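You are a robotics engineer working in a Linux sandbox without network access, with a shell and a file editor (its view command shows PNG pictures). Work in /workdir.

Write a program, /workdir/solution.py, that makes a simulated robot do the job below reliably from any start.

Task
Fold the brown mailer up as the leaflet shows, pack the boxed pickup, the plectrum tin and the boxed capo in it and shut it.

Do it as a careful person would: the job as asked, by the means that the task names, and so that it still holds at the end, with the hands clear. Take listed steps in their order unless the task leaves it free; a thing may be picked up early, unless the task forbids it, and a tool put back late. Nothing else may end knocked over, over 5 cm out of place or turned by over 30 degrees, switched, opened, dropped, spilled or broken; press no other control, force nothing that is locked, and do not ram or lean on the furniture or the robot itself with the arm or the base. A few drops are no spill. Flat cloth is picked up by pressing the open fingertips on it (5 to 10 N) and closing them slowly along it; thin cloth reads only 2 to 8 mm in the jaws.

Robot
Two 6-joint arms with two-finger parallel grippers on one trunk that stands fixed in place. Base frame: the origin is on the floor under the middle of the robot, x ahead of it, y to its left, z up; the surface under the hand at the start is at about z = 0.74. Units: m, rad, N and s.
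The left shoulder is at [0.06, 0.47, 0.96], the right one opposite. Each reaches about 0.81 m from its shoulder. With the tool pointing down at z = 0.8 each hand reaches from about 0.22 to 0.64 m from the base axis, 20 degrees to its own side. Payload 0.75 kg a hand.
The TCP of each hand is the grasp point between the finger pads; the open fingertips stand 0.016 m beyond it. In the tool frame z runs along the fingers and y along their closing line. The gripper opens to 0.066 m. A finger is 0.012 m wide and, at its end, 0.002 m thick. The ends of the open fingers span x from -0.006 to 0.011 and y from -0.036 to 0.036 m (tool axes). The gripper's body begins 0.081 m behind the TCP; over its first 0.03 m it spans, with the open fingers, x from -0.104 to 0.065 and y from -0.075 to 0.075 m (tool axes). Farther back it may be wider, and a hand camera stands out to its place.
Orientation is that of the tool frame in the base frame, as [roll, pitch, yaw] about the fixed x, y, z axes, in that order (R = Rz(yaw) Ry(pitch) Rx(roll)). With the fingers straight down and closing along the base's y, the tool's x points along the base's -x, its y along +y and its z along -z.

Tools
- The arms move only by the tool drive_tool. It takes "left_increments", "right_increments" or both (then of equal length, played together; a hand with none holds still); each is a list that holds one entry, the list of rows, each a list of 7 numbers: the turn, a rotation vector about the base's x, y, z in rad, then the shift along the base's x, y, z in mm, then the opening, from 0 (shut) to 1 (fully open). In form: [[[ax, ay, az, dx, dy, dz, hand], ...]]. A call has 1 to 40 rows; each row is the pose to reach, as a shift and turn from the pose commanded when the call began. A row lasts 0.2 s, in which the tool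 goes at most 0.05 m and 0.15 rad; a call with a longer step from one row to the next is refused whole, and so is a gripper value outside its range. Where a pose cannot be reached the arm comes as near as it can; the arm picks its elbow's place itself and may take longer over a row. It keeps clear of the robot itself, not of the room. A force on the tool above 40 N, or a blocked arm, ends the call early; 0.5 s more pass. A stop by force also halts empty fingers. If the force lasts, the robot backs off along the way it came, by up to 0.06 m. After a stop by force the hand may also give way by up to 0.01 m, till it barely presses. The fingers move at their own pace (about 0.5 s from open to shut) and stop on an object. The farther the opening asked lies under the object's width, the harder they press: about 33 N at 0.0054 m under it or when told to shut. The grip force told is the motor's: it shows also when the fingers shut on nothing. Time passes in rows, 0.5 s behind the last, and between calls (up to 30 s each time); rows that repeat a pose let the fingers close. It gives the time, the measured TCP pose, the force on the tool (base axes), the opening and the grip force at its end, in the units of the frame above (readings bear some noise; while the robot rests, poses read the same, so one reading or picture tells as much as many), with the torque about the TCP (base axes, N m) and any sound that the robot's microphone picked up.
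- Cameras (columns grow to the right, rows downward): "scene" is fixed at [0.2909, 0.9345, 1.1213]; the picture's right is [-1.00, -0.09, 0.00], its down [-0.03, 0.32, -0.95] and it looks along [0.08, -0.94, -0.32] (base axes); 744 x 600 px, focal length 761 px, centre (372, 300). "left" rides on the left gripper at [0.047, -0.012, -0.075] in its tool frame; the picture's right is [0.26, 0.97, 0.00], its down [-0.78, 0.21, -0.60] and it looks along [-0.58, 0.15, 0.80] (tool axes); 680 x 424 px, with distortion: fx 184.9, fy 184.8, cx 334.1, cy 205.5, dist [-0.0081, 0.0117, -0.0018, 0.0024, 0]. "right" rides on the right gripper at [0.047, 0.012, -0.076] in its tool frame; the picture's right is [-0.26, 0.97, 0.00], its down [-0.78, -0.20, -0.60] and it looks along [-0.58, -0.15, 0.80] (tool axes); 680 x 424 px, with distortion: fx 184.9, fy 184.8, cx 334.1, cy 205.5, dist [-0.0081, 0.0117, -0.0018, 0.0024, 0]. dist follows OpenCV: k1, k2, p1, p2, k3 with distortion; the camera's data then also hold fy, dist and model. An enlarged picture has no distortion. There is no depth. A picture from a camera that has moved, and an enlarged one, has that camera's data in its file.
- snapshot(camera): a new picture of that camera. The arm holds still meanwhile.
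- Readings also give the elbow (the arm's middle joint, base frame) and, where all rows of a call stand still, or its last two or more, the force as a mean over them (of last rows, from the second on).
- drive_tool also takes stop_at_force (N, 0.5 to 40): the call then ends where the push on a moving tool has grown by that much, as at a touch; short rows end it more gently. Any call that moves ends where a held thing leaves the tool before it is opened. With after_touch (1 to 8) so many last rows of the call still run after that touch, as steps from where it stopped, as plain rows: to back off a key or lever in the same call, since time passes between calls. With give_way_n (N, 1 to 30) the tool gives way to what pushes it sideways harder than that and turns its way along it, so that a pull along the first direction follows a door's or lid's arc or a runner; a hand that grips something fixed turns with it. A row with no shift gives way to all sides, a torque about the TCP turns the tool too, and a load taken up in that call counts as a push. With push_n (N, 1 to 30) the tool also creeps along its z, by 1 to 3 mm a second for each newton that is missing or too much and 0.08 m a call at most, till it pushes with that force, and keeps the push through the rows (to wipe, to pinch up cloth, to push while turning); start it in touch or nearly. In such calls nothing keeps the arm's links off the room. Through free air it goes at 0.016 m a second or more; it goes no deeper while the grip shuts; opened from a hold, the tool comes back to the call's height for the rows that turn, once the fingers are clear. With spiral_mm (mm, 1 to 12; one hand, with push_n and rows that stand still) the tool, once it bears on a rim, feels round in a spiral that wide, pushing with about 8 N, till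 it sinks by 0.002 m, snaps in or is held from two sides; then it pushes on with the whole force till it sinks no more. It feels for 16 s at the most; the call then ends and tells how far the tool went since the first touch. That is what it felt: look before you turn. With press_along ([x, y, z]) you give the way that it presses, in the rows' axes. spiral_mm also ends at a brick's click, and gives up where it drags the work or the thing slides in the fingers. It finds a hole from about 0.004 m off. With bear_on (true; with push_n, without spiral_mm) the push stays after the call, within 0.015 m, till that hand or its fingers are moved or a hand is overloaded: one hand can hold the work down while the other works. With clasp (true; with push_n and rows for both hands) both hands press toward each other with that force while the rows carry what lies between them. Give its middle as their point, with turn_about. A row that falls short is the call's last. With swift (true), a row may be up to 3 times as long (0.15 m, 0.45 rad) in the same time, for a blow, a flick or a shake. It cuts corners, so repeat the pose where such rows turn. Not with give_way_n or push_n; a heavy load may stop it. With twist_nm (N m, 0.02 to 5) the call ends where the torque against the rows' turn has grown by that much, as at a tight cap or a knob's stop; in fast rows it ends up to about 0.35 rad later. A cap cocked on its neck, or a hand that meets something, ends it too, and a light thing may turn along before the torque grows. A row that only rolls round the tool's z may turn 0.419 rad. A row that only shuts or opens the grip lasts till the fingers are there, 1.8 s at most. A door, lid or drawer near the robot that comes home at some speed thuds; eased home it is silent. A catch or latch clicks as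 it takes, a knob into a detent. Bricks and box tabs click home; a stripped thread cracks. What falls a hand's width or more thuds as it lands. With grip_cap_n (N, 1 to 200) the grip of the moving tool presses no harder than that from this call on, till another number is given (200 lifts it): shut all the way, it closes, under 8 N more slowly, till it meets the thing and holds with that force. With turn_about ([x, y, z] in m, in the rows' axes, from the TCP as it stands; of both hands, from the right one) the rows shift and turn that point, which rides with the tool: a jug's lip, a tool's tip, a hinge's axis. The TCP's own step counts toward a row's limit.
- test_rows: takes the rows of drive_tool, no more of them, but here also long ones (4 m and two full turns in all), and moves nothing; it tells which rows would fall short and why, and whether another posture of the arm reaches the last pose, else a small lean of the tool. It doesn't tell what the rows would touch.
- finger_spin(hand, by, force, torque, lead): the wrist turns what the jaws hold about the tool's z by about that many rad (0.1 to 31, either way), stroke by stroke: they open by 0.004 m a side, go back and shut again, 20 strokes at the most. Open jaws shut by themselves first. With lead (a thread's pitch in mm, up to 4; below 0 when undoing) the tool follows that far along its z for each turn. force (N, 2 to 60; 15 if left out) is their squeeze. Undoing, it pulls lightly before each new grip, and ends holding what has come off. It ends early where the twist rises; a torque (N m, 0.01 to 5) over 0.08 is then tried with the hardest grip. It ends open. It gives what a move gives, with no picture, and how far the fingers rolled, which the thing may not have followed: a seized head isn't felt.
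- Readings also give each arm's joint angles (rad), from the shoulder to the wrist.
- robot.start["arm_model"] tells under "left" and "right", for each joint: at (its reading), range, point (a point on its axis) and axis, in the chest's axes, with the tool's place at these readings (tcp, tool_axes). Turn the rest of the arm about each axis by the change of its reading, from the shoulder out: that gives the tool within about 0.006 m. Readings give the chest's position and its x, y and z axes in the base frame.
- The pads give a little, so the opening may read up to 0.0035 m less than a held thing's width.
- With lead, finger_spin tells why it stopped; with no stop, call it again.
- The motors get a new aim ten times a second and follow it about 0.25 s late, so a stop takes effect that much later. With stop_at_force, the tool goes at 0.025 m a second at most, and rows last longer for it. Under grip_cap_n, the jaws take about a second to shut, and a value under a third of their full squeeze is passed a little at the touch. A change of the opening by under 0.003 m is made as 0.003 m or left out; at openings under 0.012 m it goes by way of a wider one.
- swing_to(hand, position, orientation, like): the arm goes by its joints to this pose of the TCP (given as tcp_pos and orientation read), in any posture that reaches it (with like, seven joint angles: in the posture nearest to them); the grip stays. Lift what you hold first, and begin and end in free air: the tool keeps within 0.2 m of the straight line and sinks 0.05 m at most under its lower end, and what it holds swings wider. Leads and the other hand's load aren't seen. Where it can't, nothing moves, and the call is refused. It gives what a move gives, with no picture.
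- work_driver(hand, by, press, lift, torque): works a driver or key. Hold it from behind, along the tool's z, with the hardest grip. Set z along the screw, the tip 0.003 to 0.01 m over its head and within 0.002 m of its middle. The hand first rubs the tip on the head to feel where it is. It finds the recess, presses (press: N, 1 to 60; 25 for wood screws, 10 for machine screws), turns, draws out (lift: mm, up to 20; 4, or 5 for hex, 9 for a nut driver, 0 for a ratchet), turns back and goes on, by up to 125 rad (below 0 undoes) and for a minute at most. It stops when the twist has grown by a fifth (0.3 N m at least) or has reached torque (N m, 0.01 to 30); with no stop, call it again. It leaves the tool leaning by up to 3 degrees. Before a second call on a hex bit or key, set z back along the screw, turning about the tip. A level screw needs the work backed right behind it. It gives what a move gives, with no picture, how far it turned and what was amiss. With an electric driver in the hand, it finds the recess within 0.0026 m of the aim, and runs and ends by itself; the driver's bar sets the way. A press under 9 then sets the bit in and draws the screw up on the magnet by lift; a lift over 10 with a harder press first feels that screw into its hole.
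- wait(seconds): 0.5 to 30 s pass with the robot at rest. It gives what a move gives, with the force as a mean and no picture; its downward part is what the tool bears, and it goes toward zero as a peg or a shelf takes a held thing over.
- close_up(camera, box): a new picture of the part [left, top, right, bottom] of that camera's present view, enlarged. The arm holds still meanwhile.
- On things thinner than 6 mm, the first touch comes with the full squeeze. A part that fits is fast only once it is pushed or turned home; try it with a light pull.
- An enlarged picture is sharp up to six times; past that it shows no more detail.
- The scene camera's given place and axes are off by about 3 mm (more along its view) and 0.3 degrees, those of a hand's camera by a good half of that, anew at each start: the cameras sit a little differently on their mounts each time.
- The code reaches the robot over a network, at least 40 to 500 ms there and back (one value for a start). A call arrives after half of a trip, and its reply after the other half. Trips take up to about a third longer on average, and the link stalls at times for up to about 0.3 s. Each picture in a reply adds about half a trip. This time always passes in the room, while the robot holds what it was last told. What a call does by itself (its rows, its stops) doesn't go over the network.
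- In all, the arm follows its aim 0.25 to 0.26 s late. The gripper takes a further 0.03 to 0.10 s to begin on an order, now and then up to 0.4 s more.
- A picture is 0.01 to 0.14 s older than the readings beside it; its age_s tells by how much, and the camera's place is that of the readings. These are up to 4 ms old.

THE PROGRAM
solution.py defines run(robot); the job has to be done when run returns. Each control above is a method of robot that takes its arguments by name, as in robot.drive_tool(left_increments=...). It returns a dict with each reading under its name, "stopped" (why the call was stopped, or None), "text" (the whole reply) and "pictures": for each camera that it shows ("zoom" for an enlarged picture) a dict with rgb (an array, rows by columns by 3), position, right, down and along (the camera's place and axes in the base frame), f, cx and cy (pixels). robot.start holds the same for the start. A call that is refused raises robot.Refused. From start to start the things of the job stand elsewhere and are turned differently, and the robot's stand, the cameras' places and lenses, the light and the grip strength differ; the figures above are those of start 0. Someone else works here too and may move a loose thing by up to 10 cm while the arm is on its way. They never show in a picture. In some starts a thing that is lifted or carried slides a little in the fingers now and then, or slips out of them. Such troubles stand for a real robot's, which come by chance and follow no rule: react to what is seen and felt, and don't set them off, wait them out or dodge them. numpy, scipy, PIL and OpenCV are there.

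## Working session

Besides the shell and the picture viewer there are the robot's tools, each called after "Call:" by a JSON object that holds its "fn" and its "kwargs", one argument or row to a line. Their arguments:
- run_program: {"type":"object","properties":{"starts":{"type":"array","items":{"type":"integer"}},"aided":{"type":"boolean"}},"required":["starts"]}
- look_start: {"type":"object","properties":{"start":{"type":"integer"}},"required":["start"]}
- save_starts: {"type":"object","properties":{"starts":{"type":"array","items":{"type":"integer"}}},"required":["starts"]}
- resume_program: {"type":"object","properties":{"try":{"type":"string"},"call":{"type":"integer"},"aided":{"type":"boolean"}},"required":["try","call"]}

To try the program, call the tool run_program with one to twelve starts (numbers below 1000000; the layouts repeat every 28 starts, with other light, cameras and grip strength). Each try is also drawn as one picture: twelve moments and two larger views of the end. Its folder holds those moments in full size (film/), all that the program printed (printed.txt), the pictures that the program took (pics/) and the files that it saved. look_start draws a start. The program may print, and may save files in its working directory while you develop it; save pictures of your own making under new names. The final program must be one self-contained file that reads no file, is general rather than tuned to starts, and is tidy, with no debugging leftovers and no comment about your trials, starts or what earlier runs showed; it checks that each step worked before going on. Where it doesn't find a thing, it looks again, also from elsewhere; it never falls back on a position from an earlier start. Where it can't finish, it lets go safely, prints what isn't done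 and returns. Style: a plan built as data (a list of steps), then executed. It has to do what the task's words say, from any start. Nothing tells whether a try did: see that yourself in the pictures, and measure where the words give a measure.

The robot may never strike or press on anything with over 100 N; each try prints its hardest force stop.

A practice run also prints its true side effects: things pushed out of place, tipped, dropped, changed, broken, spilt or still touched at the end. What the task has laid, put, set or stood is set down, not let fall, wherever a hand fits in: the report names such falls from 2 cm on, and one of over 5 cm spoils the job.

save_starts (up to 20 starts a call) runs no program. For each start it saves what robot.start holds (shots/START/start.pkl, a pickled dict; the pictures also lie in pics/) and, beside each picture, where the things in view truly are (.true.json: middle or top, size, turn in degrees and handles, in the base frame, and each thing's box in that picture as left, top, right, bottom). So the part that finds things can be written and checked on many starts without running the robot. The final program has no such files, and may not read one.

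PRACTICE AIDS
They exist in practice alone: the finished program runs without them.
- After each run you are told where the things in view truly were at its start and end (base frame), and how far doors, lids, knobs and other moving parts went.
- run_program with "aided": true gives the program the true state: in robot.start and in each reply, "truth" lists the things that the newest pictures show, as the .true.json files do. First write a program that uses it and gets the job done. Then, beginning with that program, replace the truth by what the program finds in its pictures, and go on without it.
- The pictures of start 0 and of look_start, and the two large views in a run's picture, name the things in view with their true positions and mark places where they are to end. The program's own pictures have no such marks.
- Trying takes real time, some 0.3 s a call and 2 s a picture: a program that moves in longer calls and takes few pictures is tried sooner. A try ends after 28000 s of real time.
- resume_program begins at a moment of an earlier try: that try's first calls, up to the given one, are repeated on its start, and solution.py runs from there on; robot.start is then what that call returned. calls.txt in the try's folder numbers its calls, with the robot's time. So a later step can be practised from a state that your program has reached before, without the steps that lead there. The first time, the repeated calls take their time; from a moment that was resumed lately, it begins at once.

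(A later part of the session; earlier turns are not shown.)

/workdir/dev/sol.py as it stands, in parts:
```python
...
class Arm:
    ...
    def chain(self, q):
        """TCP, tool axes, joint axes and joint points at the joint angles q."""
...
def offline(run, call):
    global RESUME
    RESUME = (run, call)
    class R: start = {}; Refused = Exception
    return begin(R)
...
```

Call:
{"fn": "resume_program", "kwargs": {
  "try": "044_start2",
  "call": 54,
  "aided": true
}}

```text
start 2: the program ran to its end; ended at 326 s after 58 calls; force stops 1, the hardest at 48 N; side effects: wj order board was pushed out of place; wj box front is still touched; wj box left back ear is still touched; picture: runs/050_start2/film.png
truly, at the start (base frame, m): brown mailer middle [0.307, 0.152, 0.741], turned -79.0 degrees; boxed pickup middle [0.437, -0.263, 0.758], turned -101.0 degrees; brown mailer inside top [0.311, 0.153, 0.743], turned -79.0 degrees; plectrum tin middle [0.358, -0.243, 0.756], turned -110.0 degrees; boxed capo middle [0.282, -0.224, 0.756], turned -99.0 degrees; brown mailer back wall middle [0.402, 0.17, 0.741], turned to -0.0 degrees (shut 90.0, open 0.0); brown mailer right outer wall middle [0.331, 0.021, 0.741], turned to 0.0 degrees (shut 90.0, open 0.0); brown mailer right back ear middle [0.423, 0.049, 0.741], turned to 0.0 degrees (shut 90.0, open 0.0); brown mailer right wall top middle [0.338, -0.018, 0.741], turned to 0.0 degrees (shut 90.0, open 0.0); brown mailer front wall middle [0.212, 0.135, 0.741], turned to 0.0 degrees (shut 90.0, open 0.0); brown mailer right front ear middle [0.235, 0.014, 0.741], turned to -0.0 degrees (shut 90.0, open 0.0); brown mailer right inner wall middle [0.345, -0.055, 0.741],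 turned to 0.0 degrees (shut 90.0, open 0.0); brown mailer lid middle [0.496, 0.188, 0.741], turned to -0.0 degrees (shut 90.0, open 0.0); brown mailer right lid wing middle [0.517, 0.076, 0.741], turned to 0.0 degrees (shut 90.0, open 0.0); brown mailer left outer wall middle [0.282, 0.284, 0.741], turned to 0.0 degrees (shut 90.0, open 0.0); brown mailer left back ear middle [0.378, 0.29, 0.741], turned to 0.0 degrees (shut 90.0, open 0.0)
truly, at the end (base frame, m): brown mailer middle [0.265, 0.068, 0.752], turned -72.0 degrees; boxed pickup middle [0.606, -0.309, 0.754], turned -102.0 degrees; brown mailer left back ear middle [0.318, 0.214, 0.742], turned to -0.0 degrees (shut 90.0, open 0.0); brown mailer left lid wing middle [0.413, 0.235, 0.742], turned to 0.3 degrees (shut 90.0, open 0.0); brown mailer back wall middle [0.356, 0.098, 0.742], turned to 9.1 degrees (shut 90.0, open 0.0); brown mailer lid middle [0.447, 0.127, 0.742], turned to 0.2 degrees (shut 90.0, open 0.0); brown mailer left outer wall middle [0.224, 0.196, 0.752], turned to 0.4 degrees (shut 90.0, open 0.0); brown mailer left wall top middle [0.212, 0.233, 0.752], turned to 0.1 degrees (shut 90.0, open 0.0); brown mailer left inner wall middle [0.201, 0.27, 0.752], turned to 0.1 degrees (shut 90.0, open 0.0); brown mailer tuck flap middle [0.535, 0.154, 0.742], turned to -0.0 degrees (shut 90.0, open 0.0); brown mailer right lid wing middle [0.482, 0.018, 0.742], turned to 0.0 degrees (shut 90.0, open 0.0); brown mailer right back ear middle [0.392, -0.02, 0.742], turned to 0.0 degrees (shut 90.0, open 0.0); mailer leaflet middle [0.748, 0.168, 0.873], turned -82.0 degrees; t-shirt middle [0.548, 0.605, 0.751], its own corners (two of the hem, then the upper outer ends) [[0.705, 0.65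, 0.749], [0.705, 0.558, 0.75], [0.603, 0.505, 0.75], [0.603, 0.706, 0.75]], the middle of its top edge [0.731, 0.605, 0.742], 29% lying open
truly, parts that move: brown mailer back wall turns from 90 (shut) to 0 (open) degrees: -0 at the start, -0 to 80.9 on the way, 9.1 at the end; brown mailer right outer wall turns from 90 (shut) to 0 (open) degrees: 0 at the start, 0 to 0.1 on the way, -0 at the end; brown mailer right back ear turns from 90 (shut) to 0 (open) degrees: 0 at the start, 0 to 0 on the way, 0 at the end; brown mailer right wall top turns from 90 (shut) to 0 (open) degrees: 0 at the start, 0 to 0.1 on the way, 0.1 at the end; brown mailer front wall turns from 90 (shut) to 0 (open) degrees: 0 at the start, 0 to 0.3 on the way, 0.3 at the end; brown mailer right front ear turns from 90 (shut) to 0 (open) degrees: -0 at the start, -0 to -0 on the way, 0 at the end; brown mailer right inner wall turns from 90 (shut) to 0 (open) degrees: 0 at the start, 0 to 0 on the way, 0 at the end; brown mailer lid turns from 90 (shut) to 0 (open) degrees: -0 at the start, -0.5 to 0.2 on the way, 0.2 at the end
close 123 cam [-0.6 -0.4 -0.7] q345 [-0.8  0.5  1.2]
  left 14 at [ 82. 128.   4.] lean 12 az 31 close 90 cam [-1.   0.   0.2] q345 [-0.3  0.9 -0.4]
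  64 ear T: x=321 y=103 yaw=3 LBE=21
  left 15 at [106. 109.  20.] lean 50 az 57 close 90 cam [-0.9  0.3  0.3] q345 [-0.9  1.3  0.5]
  68 raised T: x=320 y=103 yaw=4 back=81 LBE=19
  right 6 at [  86. -122.  143.] lean 70 az -86 close 180 cam [-0.2 -0.3 -0.9] q345 [-1.6 -1.1  1.1]
  76 wing T: x=312 y=99 yaw=4 back=80 LBE=17
== CP 78 wing t=217
    err [-550.9 -249.7  354.5] gap 0  80 1 T: x=291 y=89 yaw=10
    err [-427.8 -249.7  336.1] gap 0  82 3 T: x=291 y=89 yaw=10
    err [-348.3 -245.4  375.2] gap 0  84 5 T: x=291 y=89 yaw=10
    err [-306.1 -250.9  432.3] gap 22  86 7 T: x=291 y=89 yaw=10
  88 held T: x=291 y=89 yaw=10
  90 back T: x=291 y=89 yaw=10
  92 free T: x=291 y=89 yaw=10
== CP 95 back wall t=262
  * left 3 at [ 78. 139.   0.] lean 50 az 85 close -5 cam [ 0.1  0.6 -0.8] q345 [ 1.5 -0.9 -0.3]
  right 8 at [-25. -20.   5.] lean 30 az -95 close 175 cam [-0.1 -0.9 -0.5] q345 [ 0.6  0.5 -1. ]
  left 3 at [ 78. 139.   0.] lean 50 az 85 close -5 cam [ 0.1  0.6 -0.8] q345 [ 1.5 -0.9 -0.3]
  106 ear T: x=291 y=89 yaw=10 back=38 LBE=22
== CP 111 ear t=320
  * right 4 at [  78. -139.    0.] lean 50 az -100 close 170 cam [-0.1 -0.6 -0.8] q345 [ 1.6  0.7 -2.3]
  left 7 at [-25.  20.   5.] lean 30 az 59 close 149 cam [-0.4 -0.7  0.5] q345 [-1.1  0.6 -1.2]
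  STOP 112 stopped in row 22 (left hand): the force on the tool passed its limit at 48 N (the readings are from after the stop); the commanded pose is now the measured one
)
         ~~~~~~~~~~^^^^^
  File "solution.py", line 1276, in experiment
    take_hold(job,OTHER[side],[(-25,-20*s),(-25,-50*s)],15,ears)
    ~~~~~~~~~^^^^^^^^^^^^^^^^^^^^^^^^^^^^^^^^^^^^^^^^^^^^^^^^^^^
  File "solution.py", line 936, in take_hold
    get_ready(job, hold)
    ~~~~~~~~~^^^^^^^^^^^
  File "solution.py", line 889, in get_ready
    job.travel(choice.name, choice.start, choice.stroke[0].way.gap)
    ~~~~~~~~~~^^^^^^^^^^^^^^^^^^^^^^^^^^^^^^^^^^^^^^^^^^^^^^^^^^^^^
  File "solution.py", line 741, in travel
    self.rig.play({name: arm.jointwise(route, gap)}, rest)
    ~~~~~~~~~~~~~^^^^^^^^^^^^^^^^^^^^^^^^^^^^^^^^^^^^^^^^^
  File "solution.py", line 258, in play
    raise Failed(self.reply["stopped"])
<run_path>.Failed: stopped in row 22 (left hand): the force on the tool passed its limit at 48 N (the readings are from after the stop); the commanded pose is now the measured one
```

View /workdir/runs/050_start2/film.png

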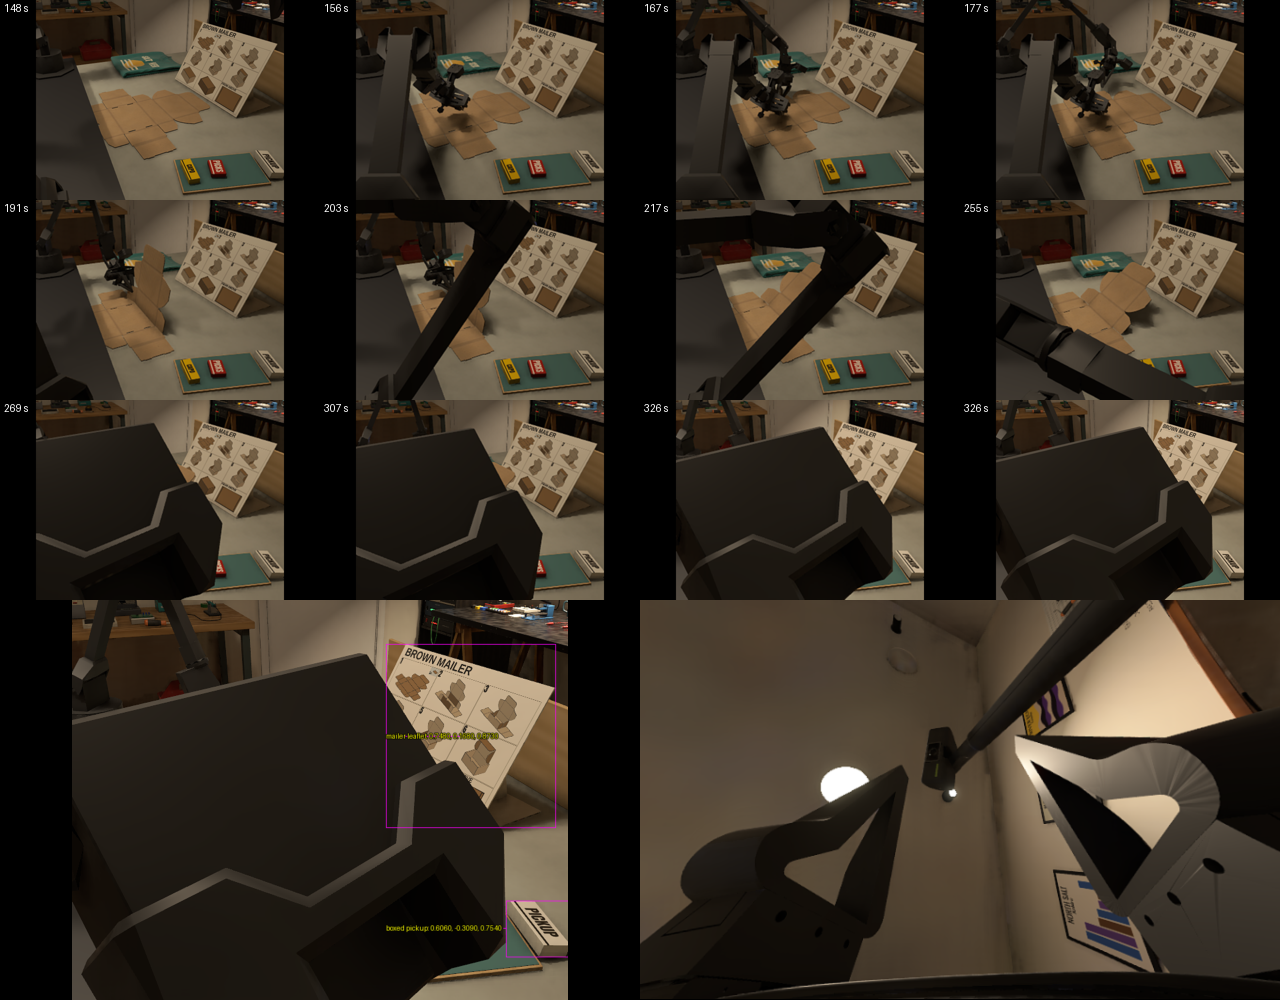

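```bash
cd /workdir; sed -n '66,82p' runs/050_start2/calls.txt; cd dev; python3 -c "
from sol import *
np.set_printoptions(precision=2)
job=offline('050_start2',78)
for a in job.arms.values(): print(a.joints,a.goal,a.sent[0],a.chain(a.joints)[0],a.gap)"
```

```text
66 178.1 s drive_tool
67 183.5 s drive_tool
68 183.6 s close_up
69 186.2 s drive_tool
70 191.4 s drive_tool
71 195.0 s drive_tool
72 197.1 s drive_tool
73 200.6 s drive_tool
74 203.2 s drive_tool
75 207.4 s drive_tool
76 207.5 s close_up
77 210.2 s drive_tool
78 217.2 s drive_tool
79 220.6 s drive_tool
80 220.7 s close_up
81 221.6 s drive_tool
82 221.7 s close_up
[ 0.   -0.3   1.3  -0.    1.9   0.01] [ 0.  -0.3  1.3  0.   1.9  0. ] [ 324.36  469.8  1239.9 ] [ 327.68  470.24 1232.19] 65.9
[ 2.93 -0.72  2.35 -1.77  1.95  0.75] [ 0.59  0.65  1.67 -1.49 -0.98  1.07] [ 441.02 -740.14  751.06] [  25.7  -276.62 1248.35] 0.0
```

```bash
cd /workdir; wc -l src/*.py dev/*.py; ls runs | tail -5
```

```text
   270 src/a_core.py
    89 src/b_model.py
   249 src/c_vision.py
    96 src/d_room.py
    98 src/f_job.py
   196 src/g_stroke.py
   111 src/h_fold.py
    48 dev/cal.py
    24 dev/cal2.py
    20 dev/e1.py
    16 dev/e2.py
    29 dev/e3.py
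    24 dev/e4.py
    14 dev/fing.py
    21 dev/fr.py
    10 dev/fr2.py
    20 dev/ft.py
   135 dev/hook.py
    29 dev/kin.py
    25 dev/lay.py
    71 dev/lib0.py
    21 dev/model.py
    11 dev/mont.py
    10 dev/mos.py
    44 dev/rect.py
    18 dev/sheet.py
  1287 dev/sol.py
    21 dev/t1.py
    32 dev/t2.py
    15 dev/t3.py
    11 dev/t4.py
     7 dev/t5.py
    18 dev/top.py
    29 dev/x.py
    40 dev/x_ear.py
    50 dev/x_ear2.py
    45 dev/x_law.py
    29 dev/x_walls.py
  3283 total
046_start2
047_start2
048_start2
049_start2
050_start2
```

```bash
cd /workdir; cat src/a_core.py src/b_model.py
```

```text
"""Fold the brown mailer, pack the pickup, the tin and the capo, and shut it.

Lengths are in millimetres, forces in newtons, and angles in degrees except those of joints.
The mailer's own axes are u (towards the lid), v (to the left) and w (up from the table).
"""
import copy
import itertools
from collections import namedtuple

import cv2
import numpy as np
from scipy.spatial.distance import cdist
from scipy.spatial.transform import Rotation

TABLE = 740.0
SIDES = {"left": 1, "right": -1}
OTHER = {"left": "right", "right": "left"}
UP = np.array([0.0, 0.0, 1.0])


class Failed(Exception):
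    """A step could not be carried out."""


# ------------------------------------------------------------------ geometry

def vec(*numbers):
    return np.array(numbers, float)


def unit(v):
    return np.asarray(v, float) / np.linalg.norm(v)


def sind(a):
    return np.sin(np.radians(a))


def cosd(a):
    return np.cos(np.radians(a))


def rot_x(a):
    c, s = np.cos(a), np.sin(a)
    return np.array([[1, 0, 0], [0, c, -s], [0, s, c]])


def rot_y(a):
    c, s = np.cos(a), np.sin(a)
    return np.array([[c, 0, s], [0, 1, 0], [-s, 0, c]])


def rot_z(a):
    c, s = np.cos(a), np.sin(a)
    return np.array([[c, -s, 0], [s, c, 0], [0, 0, 1]])


def rot_exp(v):
    return cv2.Rodrigues(np.asarray(v, float))[0]


def rot_log(matrix):
    return Rotation.from_matrix(matrix).as_rotvec()


def attitude(azimuth, lean, closing):
    """Tool axes of a hand that leans towards an azimuth, its jaws closing along another one."""
    z = -vec(cosd(azimuth) * sind(lean), sind(azimuth) * sind(lean), cosd(lean))
    x = unit(np.cross(vec(cosd(closing), sind(closing), 0), z))
    return np.stack([x, np.cross(z, x), z], axis=1)


# ------------------------------------------------------------------ the arms

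JAWS = 66.0
TIP = vec(3.5, 0, 16)
STIFFNESS = vec(50, 265, 227, 78, 37, 10.4) * 1e3
SAG = vec(0, 3.0, 1.6, 14, 8, 0) * 1e-6
FRICTION = vec(2.2, 4.0, 4.5, 2.0, 2.5, 2.0) * 1e-3
FRICTION_PER_LOAD = vec(0, 1.2, 0.4, 0, 0, 0) * 1e-6
HAND_IN_LINK = np.array([[0, 0, 1.0], [0, 1, 0], [-1, 0, 0]])
REAL_JOINTS = [0, 1, 3, 4, 5, 6]

# A place for the point between the fingertips, with the opening and the force to press with.
Way = namedtuple("Way", "pos rot gap force", defaults=(0.0, np.zeros(3)))


class Arm:
    """Kinematics of one arm, its calibration, and what it has last been told."""

    def __init__(self, name, start):
        model = start["arm_model"][name]
        points = np.array(model["point"]) * 1000
        self.name = name
        self.sign = vec(-1, 1, 1, -1, 1, -1) if name == "left" else np.ones(6)
        self.shoulder = np.array(start["chest position"]) * 1000 + points[1]
        upper = points[3] - points[1]
        self.upper = np.linalg.norm(upper)
        self.fore = np.linalg.norm(points[5] - points[3])
        self.hand = np.linalg.norm(np.array(model["tcp"]) * 1000 - points[5])
        outward = np.cross(model["axis"][1], UP)
        self.crook = np.arctan2(upper @ outward, upper[2]) - model["at"][1]
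        self.limits = np.array(model["range"])[REAL_JOINTS].T + [[0.06], [-0.06]]
        self.offset = np.zeros(6)
        self.camera_shift = np.zeros(3)
        self.bias = np.zeros(6)
        self.sliding = np.zeros(6)
        self.read(start)
        self.goal = self.joints
        self.sent = self.chain(self.joints)[:2]
        self.way = Way(*self.tip(self.joints), JAWS)

    def read(self, reply):
        self.joints = np.array(reply[self.name + "_joint angles"])[REAL_JOINTS] * self.sign
        self.gap = reply[self.name + "_finger_gap"] * 1000

    def chain(self, q):
        """TCP, tool axes, joint axes and joint points at the joint angles q."""
        waist = rot_z(q[0])
        elbow = self.shoulder + waist @ rot_y(q[1] + self.crook)[:, 2] * self.upper
        fore = waist @ rot_y(q[1] + q[2] - np.pi / 2)
        wrist = elbow + fore[:, 0] * self.fore
        rolled = fore @ rot_x(q[3])
        bent = rolled @ rot_y(q[4])
        rot = bent @ rot_x(q[5]) @ HAND_IN_LINK
        axes = np.array([UP, waist[:, 1], waist[:, 1], fore[:, 0], rolled[:, 1], bent[:, 0]])
        points = np.array([self.shoulder, self.shoulder, elbow, wrist, wrist, wrist])
        return wrist + rot[:, 2] * self.hand, rot, axes, points

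    def tip(self, q=None):
        """True pose of the point between the fingertips at motor angles q (the present ones)."""
        pos, rot = self.chain((self.joints if q is None else q) + self.offset)[:2]
        return pos + rot @ TIP, rot

    def radius(self, pos):
        return np.linalg.norm((pos - self.shoulder)[:2])

    def solve(self, way, bent=1):
        """Motor angles for a way point with the wrist bent one way or the other, or None."""
        reach = way.pos - way.rot @ (TIP + UP * self.hand) - self.shoulder
        radius = np.hypot(reach[0], reach[1])
        cosine = (reach @ reach - self.upper ** 2 - self.fore ** 2) / (2 * self.upper * self.fore)
        if abs(cosine) > 0.992:
            return None
        bend = np.arccos(cosine)
        waist = np.arctan2(reach[1], reach[0])
        lift = (np.arctan2(radius, reach[2]) - self.crook
                - np.arctan2(self.fore * np.sin(bend), self.upper + self.fore * cosine))
        elbow = bend + self.crook
        m = (rot_z(waist) @ rot_y(lift + elbow - np.pi / 2)).T @ way.rot @ HAND_IN_LINK.T
        roll, spin = np.arctan2(bent * vec(m[1, 0], m[0, 1]), bent * vec(-m[2, 0], m[0, 2]))
        pitch = bent * np.arccos(np.clip(m[0, 0], -1, 1))
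        q = vec(waist, lift, elbow, roll, pitch, spin) - self.offset
        within = np.all(q > self.limits[0]) and np.all(q < self.limits[1])
        return q if within and abs(pitch) > 0.15 else None

    def aim(self, q, force):
        """Angles to command so that the soft joints come to rest at q, pressing with force."""
        pos, rot, axes, points = self.chain(q)
        masses = ((7.85, (points[1] + points[2]) / 2, 2), (7.35, (points[2] + points[3]) / 2, 3),
                  (8.8, points[3] + rot @ vec(-8, 0, 85), 6))
        weight = np.zeros(6)
        for newtons, centre, carriers in masses:
            weight[:carriers] -= (newtons * np.cross(axes, centre - points)[:, 2])[:carriers]
        pressing = np.cross(axes, pos + rot @ TIP - points) @ force
        friction = FRICTION + FRICTION_PER_LOAD * np.abs(weight)
        return q + self.bias - SAG * weight + friction * self.sliding + pressing / STIFFNESS

    def cartesian(self, ways, speed, turn, start=None, least=1):
        """Stations (angles, way) a fifth of a second apart on straight lines through ways."""
        stations, (q, last) = [], start or (self.goal, self.way)
        for way in ways:
            spin = rot_log(way.rot @ last.rot.T)
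            count = int(np.ceil(max(np.linalg.norm(way.pos - last.pos) / (speed / 5),
                                    np.degrees(np.linalg.norm(spin)) / (turn / 5),
                                    np.linalg.norm(way.force - last.force) / 2.5,
                                    abs(way.gap - last.gap) / (speed / 3), least)))
            for t in np.arange(1, count + 1) / count:
                between = Way(last.pos + t * (way.pos - last.pos), rot_exp(t * spin) @ last.rot,
                              last.gap + t * (way.gap - last.gap),
                              last.force + t * (way.force - last.force))
                before, q = q, self.solve(between, np.sign(q[4]))
                if q is None or np.abs(q - before).max() > 1.5:
                    raise Failed(f"the {self.name} hand cannot reach {between.pos.round()}")
                stations.append((q, between))
            last = way
        return stations

    def jointwise(self, postures, gap):
        """Stations on straight lines in joint space through postures."""
        stations, last = [], self.goal
        for q in postures:
            poses = [self.tip(last + t * (q - last)) for t in np.linspace(0, 1, 7)]
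            count = int(np.ceil(max(max(np.linalg.norm(b[0] - a[0]) / 38,
                                        np.linalg.norm(rot_log(b[1] @ a[1].T)) / 0.13)
                                    for a, b in zip(poses, poses[1:])) * 6 + 1e-6))
            count = max(count, int(np.abs(q - last).max() / 0.2) + 1)
            for t in np.arange(1, count + 1) / count:
                between = last + t * (q - last)
                stations.append((between, Way(*self.tip(between), gap)))
            last = q
        return stations

    def commands(self, stations):
        """TCP poses and openings to send for stations, each within a row's reach of the last."""
        poses, (pos, rot) = [], self.sent
        for q, way in stations:
            self.sliding = np.clip(self.sliding + (q - self.goal) / 0.003, -1, 1)
            self.goal, self.way = q, way
            new_pos, new_rot = self.chain(self.aim(q, way.force))[:2]
            spin = rot_log(new_rot @ rot.T)
            count = int(max(np.linalg.norm(new_pos - pos) / 49, np.linalg.norm(spin) / 0.147)) + 1
            poses += [(pos + t * (new_pos - pos), rot_exp(t * spin) @ rot, way.gap)
                      for t in np.arange(1, count + 1) / count]
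            pos, rot = new_pos, new_rot
        return poses


class Rig:
    """Both arms behind the robot's controls."""

    def __init__(self, robot):
        self.robot = robot
        self.arms = {name: Arm(name, robot.start) for name in SIDES}
        self.reply = robot.start

    def take(self, reply):
        self.reply = reply
        for arm in self.arms.values():
            arm.read(reply)

    def swing(self, name, q):
        """Go to a posture by an absolute command, which tells what the arm is aiming at."""
        arm = self.arms[name]
        arm.sliding, arm.bias = np.sign(q - arm.joints), np.zeros(6)
        arm.sent = arm.chain(arm.aim(q, np.zeros(3)))[:2]
        self.take(self.robot.swing_to(
            hand=name, position=(arm.sent[0] / 1000).tolist(),
            orientation=Rotation.from_matrix(arm.sent[1]).as_euler("xyz").tolist(),
            like=np.insert(q * arm.sign, 2, 0).tolist()))
        arm.goal, arm.way = q, Way(*arm.tip(q), arm.way.gap)

    def play(self, stations, rest=1, **options):
        """Send the stations of one or both arms, then stand still for some rows."""
        poses = {name: self.arms[name].commands(part) for name, part in stations.items()}
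        total = max(map(len, poses.values())) + rest
        for first in range(0, total, 40):
            rows = {}
            for name, part in poses.items():
                arm = self.arms[name]
                chunk = [part[min(i, len(part) - 1)] for i in range(first, min(first + 40, total))]
                rows[name + "_increments"] = [[
                    [*rot_log(rot @ arm.sent[1].T).tolist(), *(pos - arm.sent[0]).tolist(),
                     float(np.clip(gap / JAWS, 0, 1))] for pos, rot, gap in chunk]]
                arm.sent = chunk[-1][:2]
            self.take(self.robot.drive_tool(**rows, **options))
            if self.reply["stopped"]:
                raise Failed(self.reply["stopped"])

    def follow(self, name, ways, speed=60, turn=35, **options):
        self.play({name: self.arms[name].cartesian(ways, speed, turn)}, **options)

    def trim(self, name):
        """With the hand in free air: take out what is left of the joints' tracking error."""
        arm = self.arms[name]
        if np.linalg.norm(arm.tip()[0] - arm.way.pos) > 1.2:
            goal, way = arm.goal, arm.way
            arm.bias = arm.bias + goal - arm.joints
            arm.goal = arm.joints
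            self.play({name: [(goal, way)]})


# ------------------------------------------------------------------ the mailer

CARD = 2.6
Panel = namedtuple("Panel", "parent pivot axis outline")


def make_panels():
    """The die-cut blank: each panel's outline and crease, as it lies flat."""
    def mirrored(points):
        return [(u, -v) for u, v in reversed(points)]

    def whole(half):
        return half + mirrored(half)

    panels = {
        "base": (None, (0, 0), (0, 0), whole([(61.5, 98.2), (-61.5, 98.2)])),
        "front": ("base", (-61.5, 0), (0, 1),
                  whole([(-61.5, 94.8), (-132.2, 94.8), (-132.2, 10.5), (-123, 5)])),
        "back": ("base", (61.5, 0), (0, -1), whole([(132.4, 94.8), (61.5, 94.8)])),
        "lid": ("back", (132.4, 0), (0, -1), whole([(252, 86.8), (132.4, 86.8)])),
        "tuck": ("lid", (252, 0), (0, -1),
                 whole([(315.9, 60), (313, 71), (305, 79), (294, 81.8), (252, 81.8)])),
    }
    ear = [(65, 94.8), (130, 94.8), (128.2, 126), (114.9, 151.2), (67, 151.2), (65, 147)]
    wing = [(135, 86.8), (245, 86.8), (223.2, 147.7), (185.4, 147.7), (170, 138.5), (157, 127.5),
            (143, 111), (137, 98)]
    for side, s in SIDES.items():
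        for name, parent, crease, outline in (
                ("front ear", "front", 94.8, [(-u, v) for u, v in reversed(ear)]),
                ("back ear", "back", 94.8, ear),
                ("wing", "lid", 86.8, wing),
                ("outer", "base", 98.2, [(-63, 98.2), (63, 98.2), (63, 169.4), (-63, 169.4)]),
                ("top", side + " outer", 169.4,
                 [(-59, 169.4), (59, 169.4), (59, 176.3), (-59, 176.3)]),
                ("inner", side + " top", 176.3,
                 [(-59, 176.3), (59, 176.3), (55.7, 243.3), (-55.7, 243.3)])):
            panels[f"{side} {name}"] = (parent, (0, s * crease), (s, 0),
                                        outline if s > 0 else mirrored(outline))
    return {name: Panel(parent, vec(*pivot, 0), vec(*axis, 0), np.array(outline, float))
            for name, (parent, pivot, axis, outline) in panels.items()}


PANELS = make_panels()
NAMES = list(PANELS)
CREASES = NAMES[1:]


class Mailer(dict):
    """The mailer's place on the table (x, y, yaw) and the angle of each crease."""

    def but(self, changes):
        return Mailer({**self, **changes})

    def moved(self, place, share=1.0):
        """The mailer when it has gone a share of the way to another place."""
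        return self.but({key: self[key] + share * (goal - self[key])
                         for key, goal in zip(("x", "y", "yaw"), place)})

    @property
    def rot(self):
        return rot_z(np.radians(self["yaw"]))

    def point(self, *uvw):
        return vec(self["x"], self["y"], TABLE) + self.rot @ vec(*uvw)

    def local(self, pos):
        return (pos - self.point(0, 0, 0)) @ self.rot

    def frames(self):
        """For each panel, the rotation and shift that carry its flat outline to where it is."""
        frames = {"base": (self.rot, self.point(0, 0, CARD / 2))}
        for name in CREASES:
            panel = PANELS[name]
            rot, pos = frames[panel.parent]
            turned = rot @ rot_exp(panel.axis * np.radians(self[name]))
            frames[name] = (turned, pos + (rot - turned) @ panel.pivot)
        return (np.array([frames[name][0] for name in NAMES]),
                np.array([frames[name][1] for name in NAMES]))

    def on(self, name, u, v, height=0.0):
        """Where the point (u, v) of the flat blank is now, taken as part of a panel."""
        rots, shifts = self.frames()
        return rots[NAMES.index(name)] @ vec(u, v, height) + shifts[NAMES.index(name)]


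def flat_mailer(x, y, yaw):
    return Mailer(dict.fromkeys(CREASES, 0.0), x=x, y=y, yaw=yaw)
```

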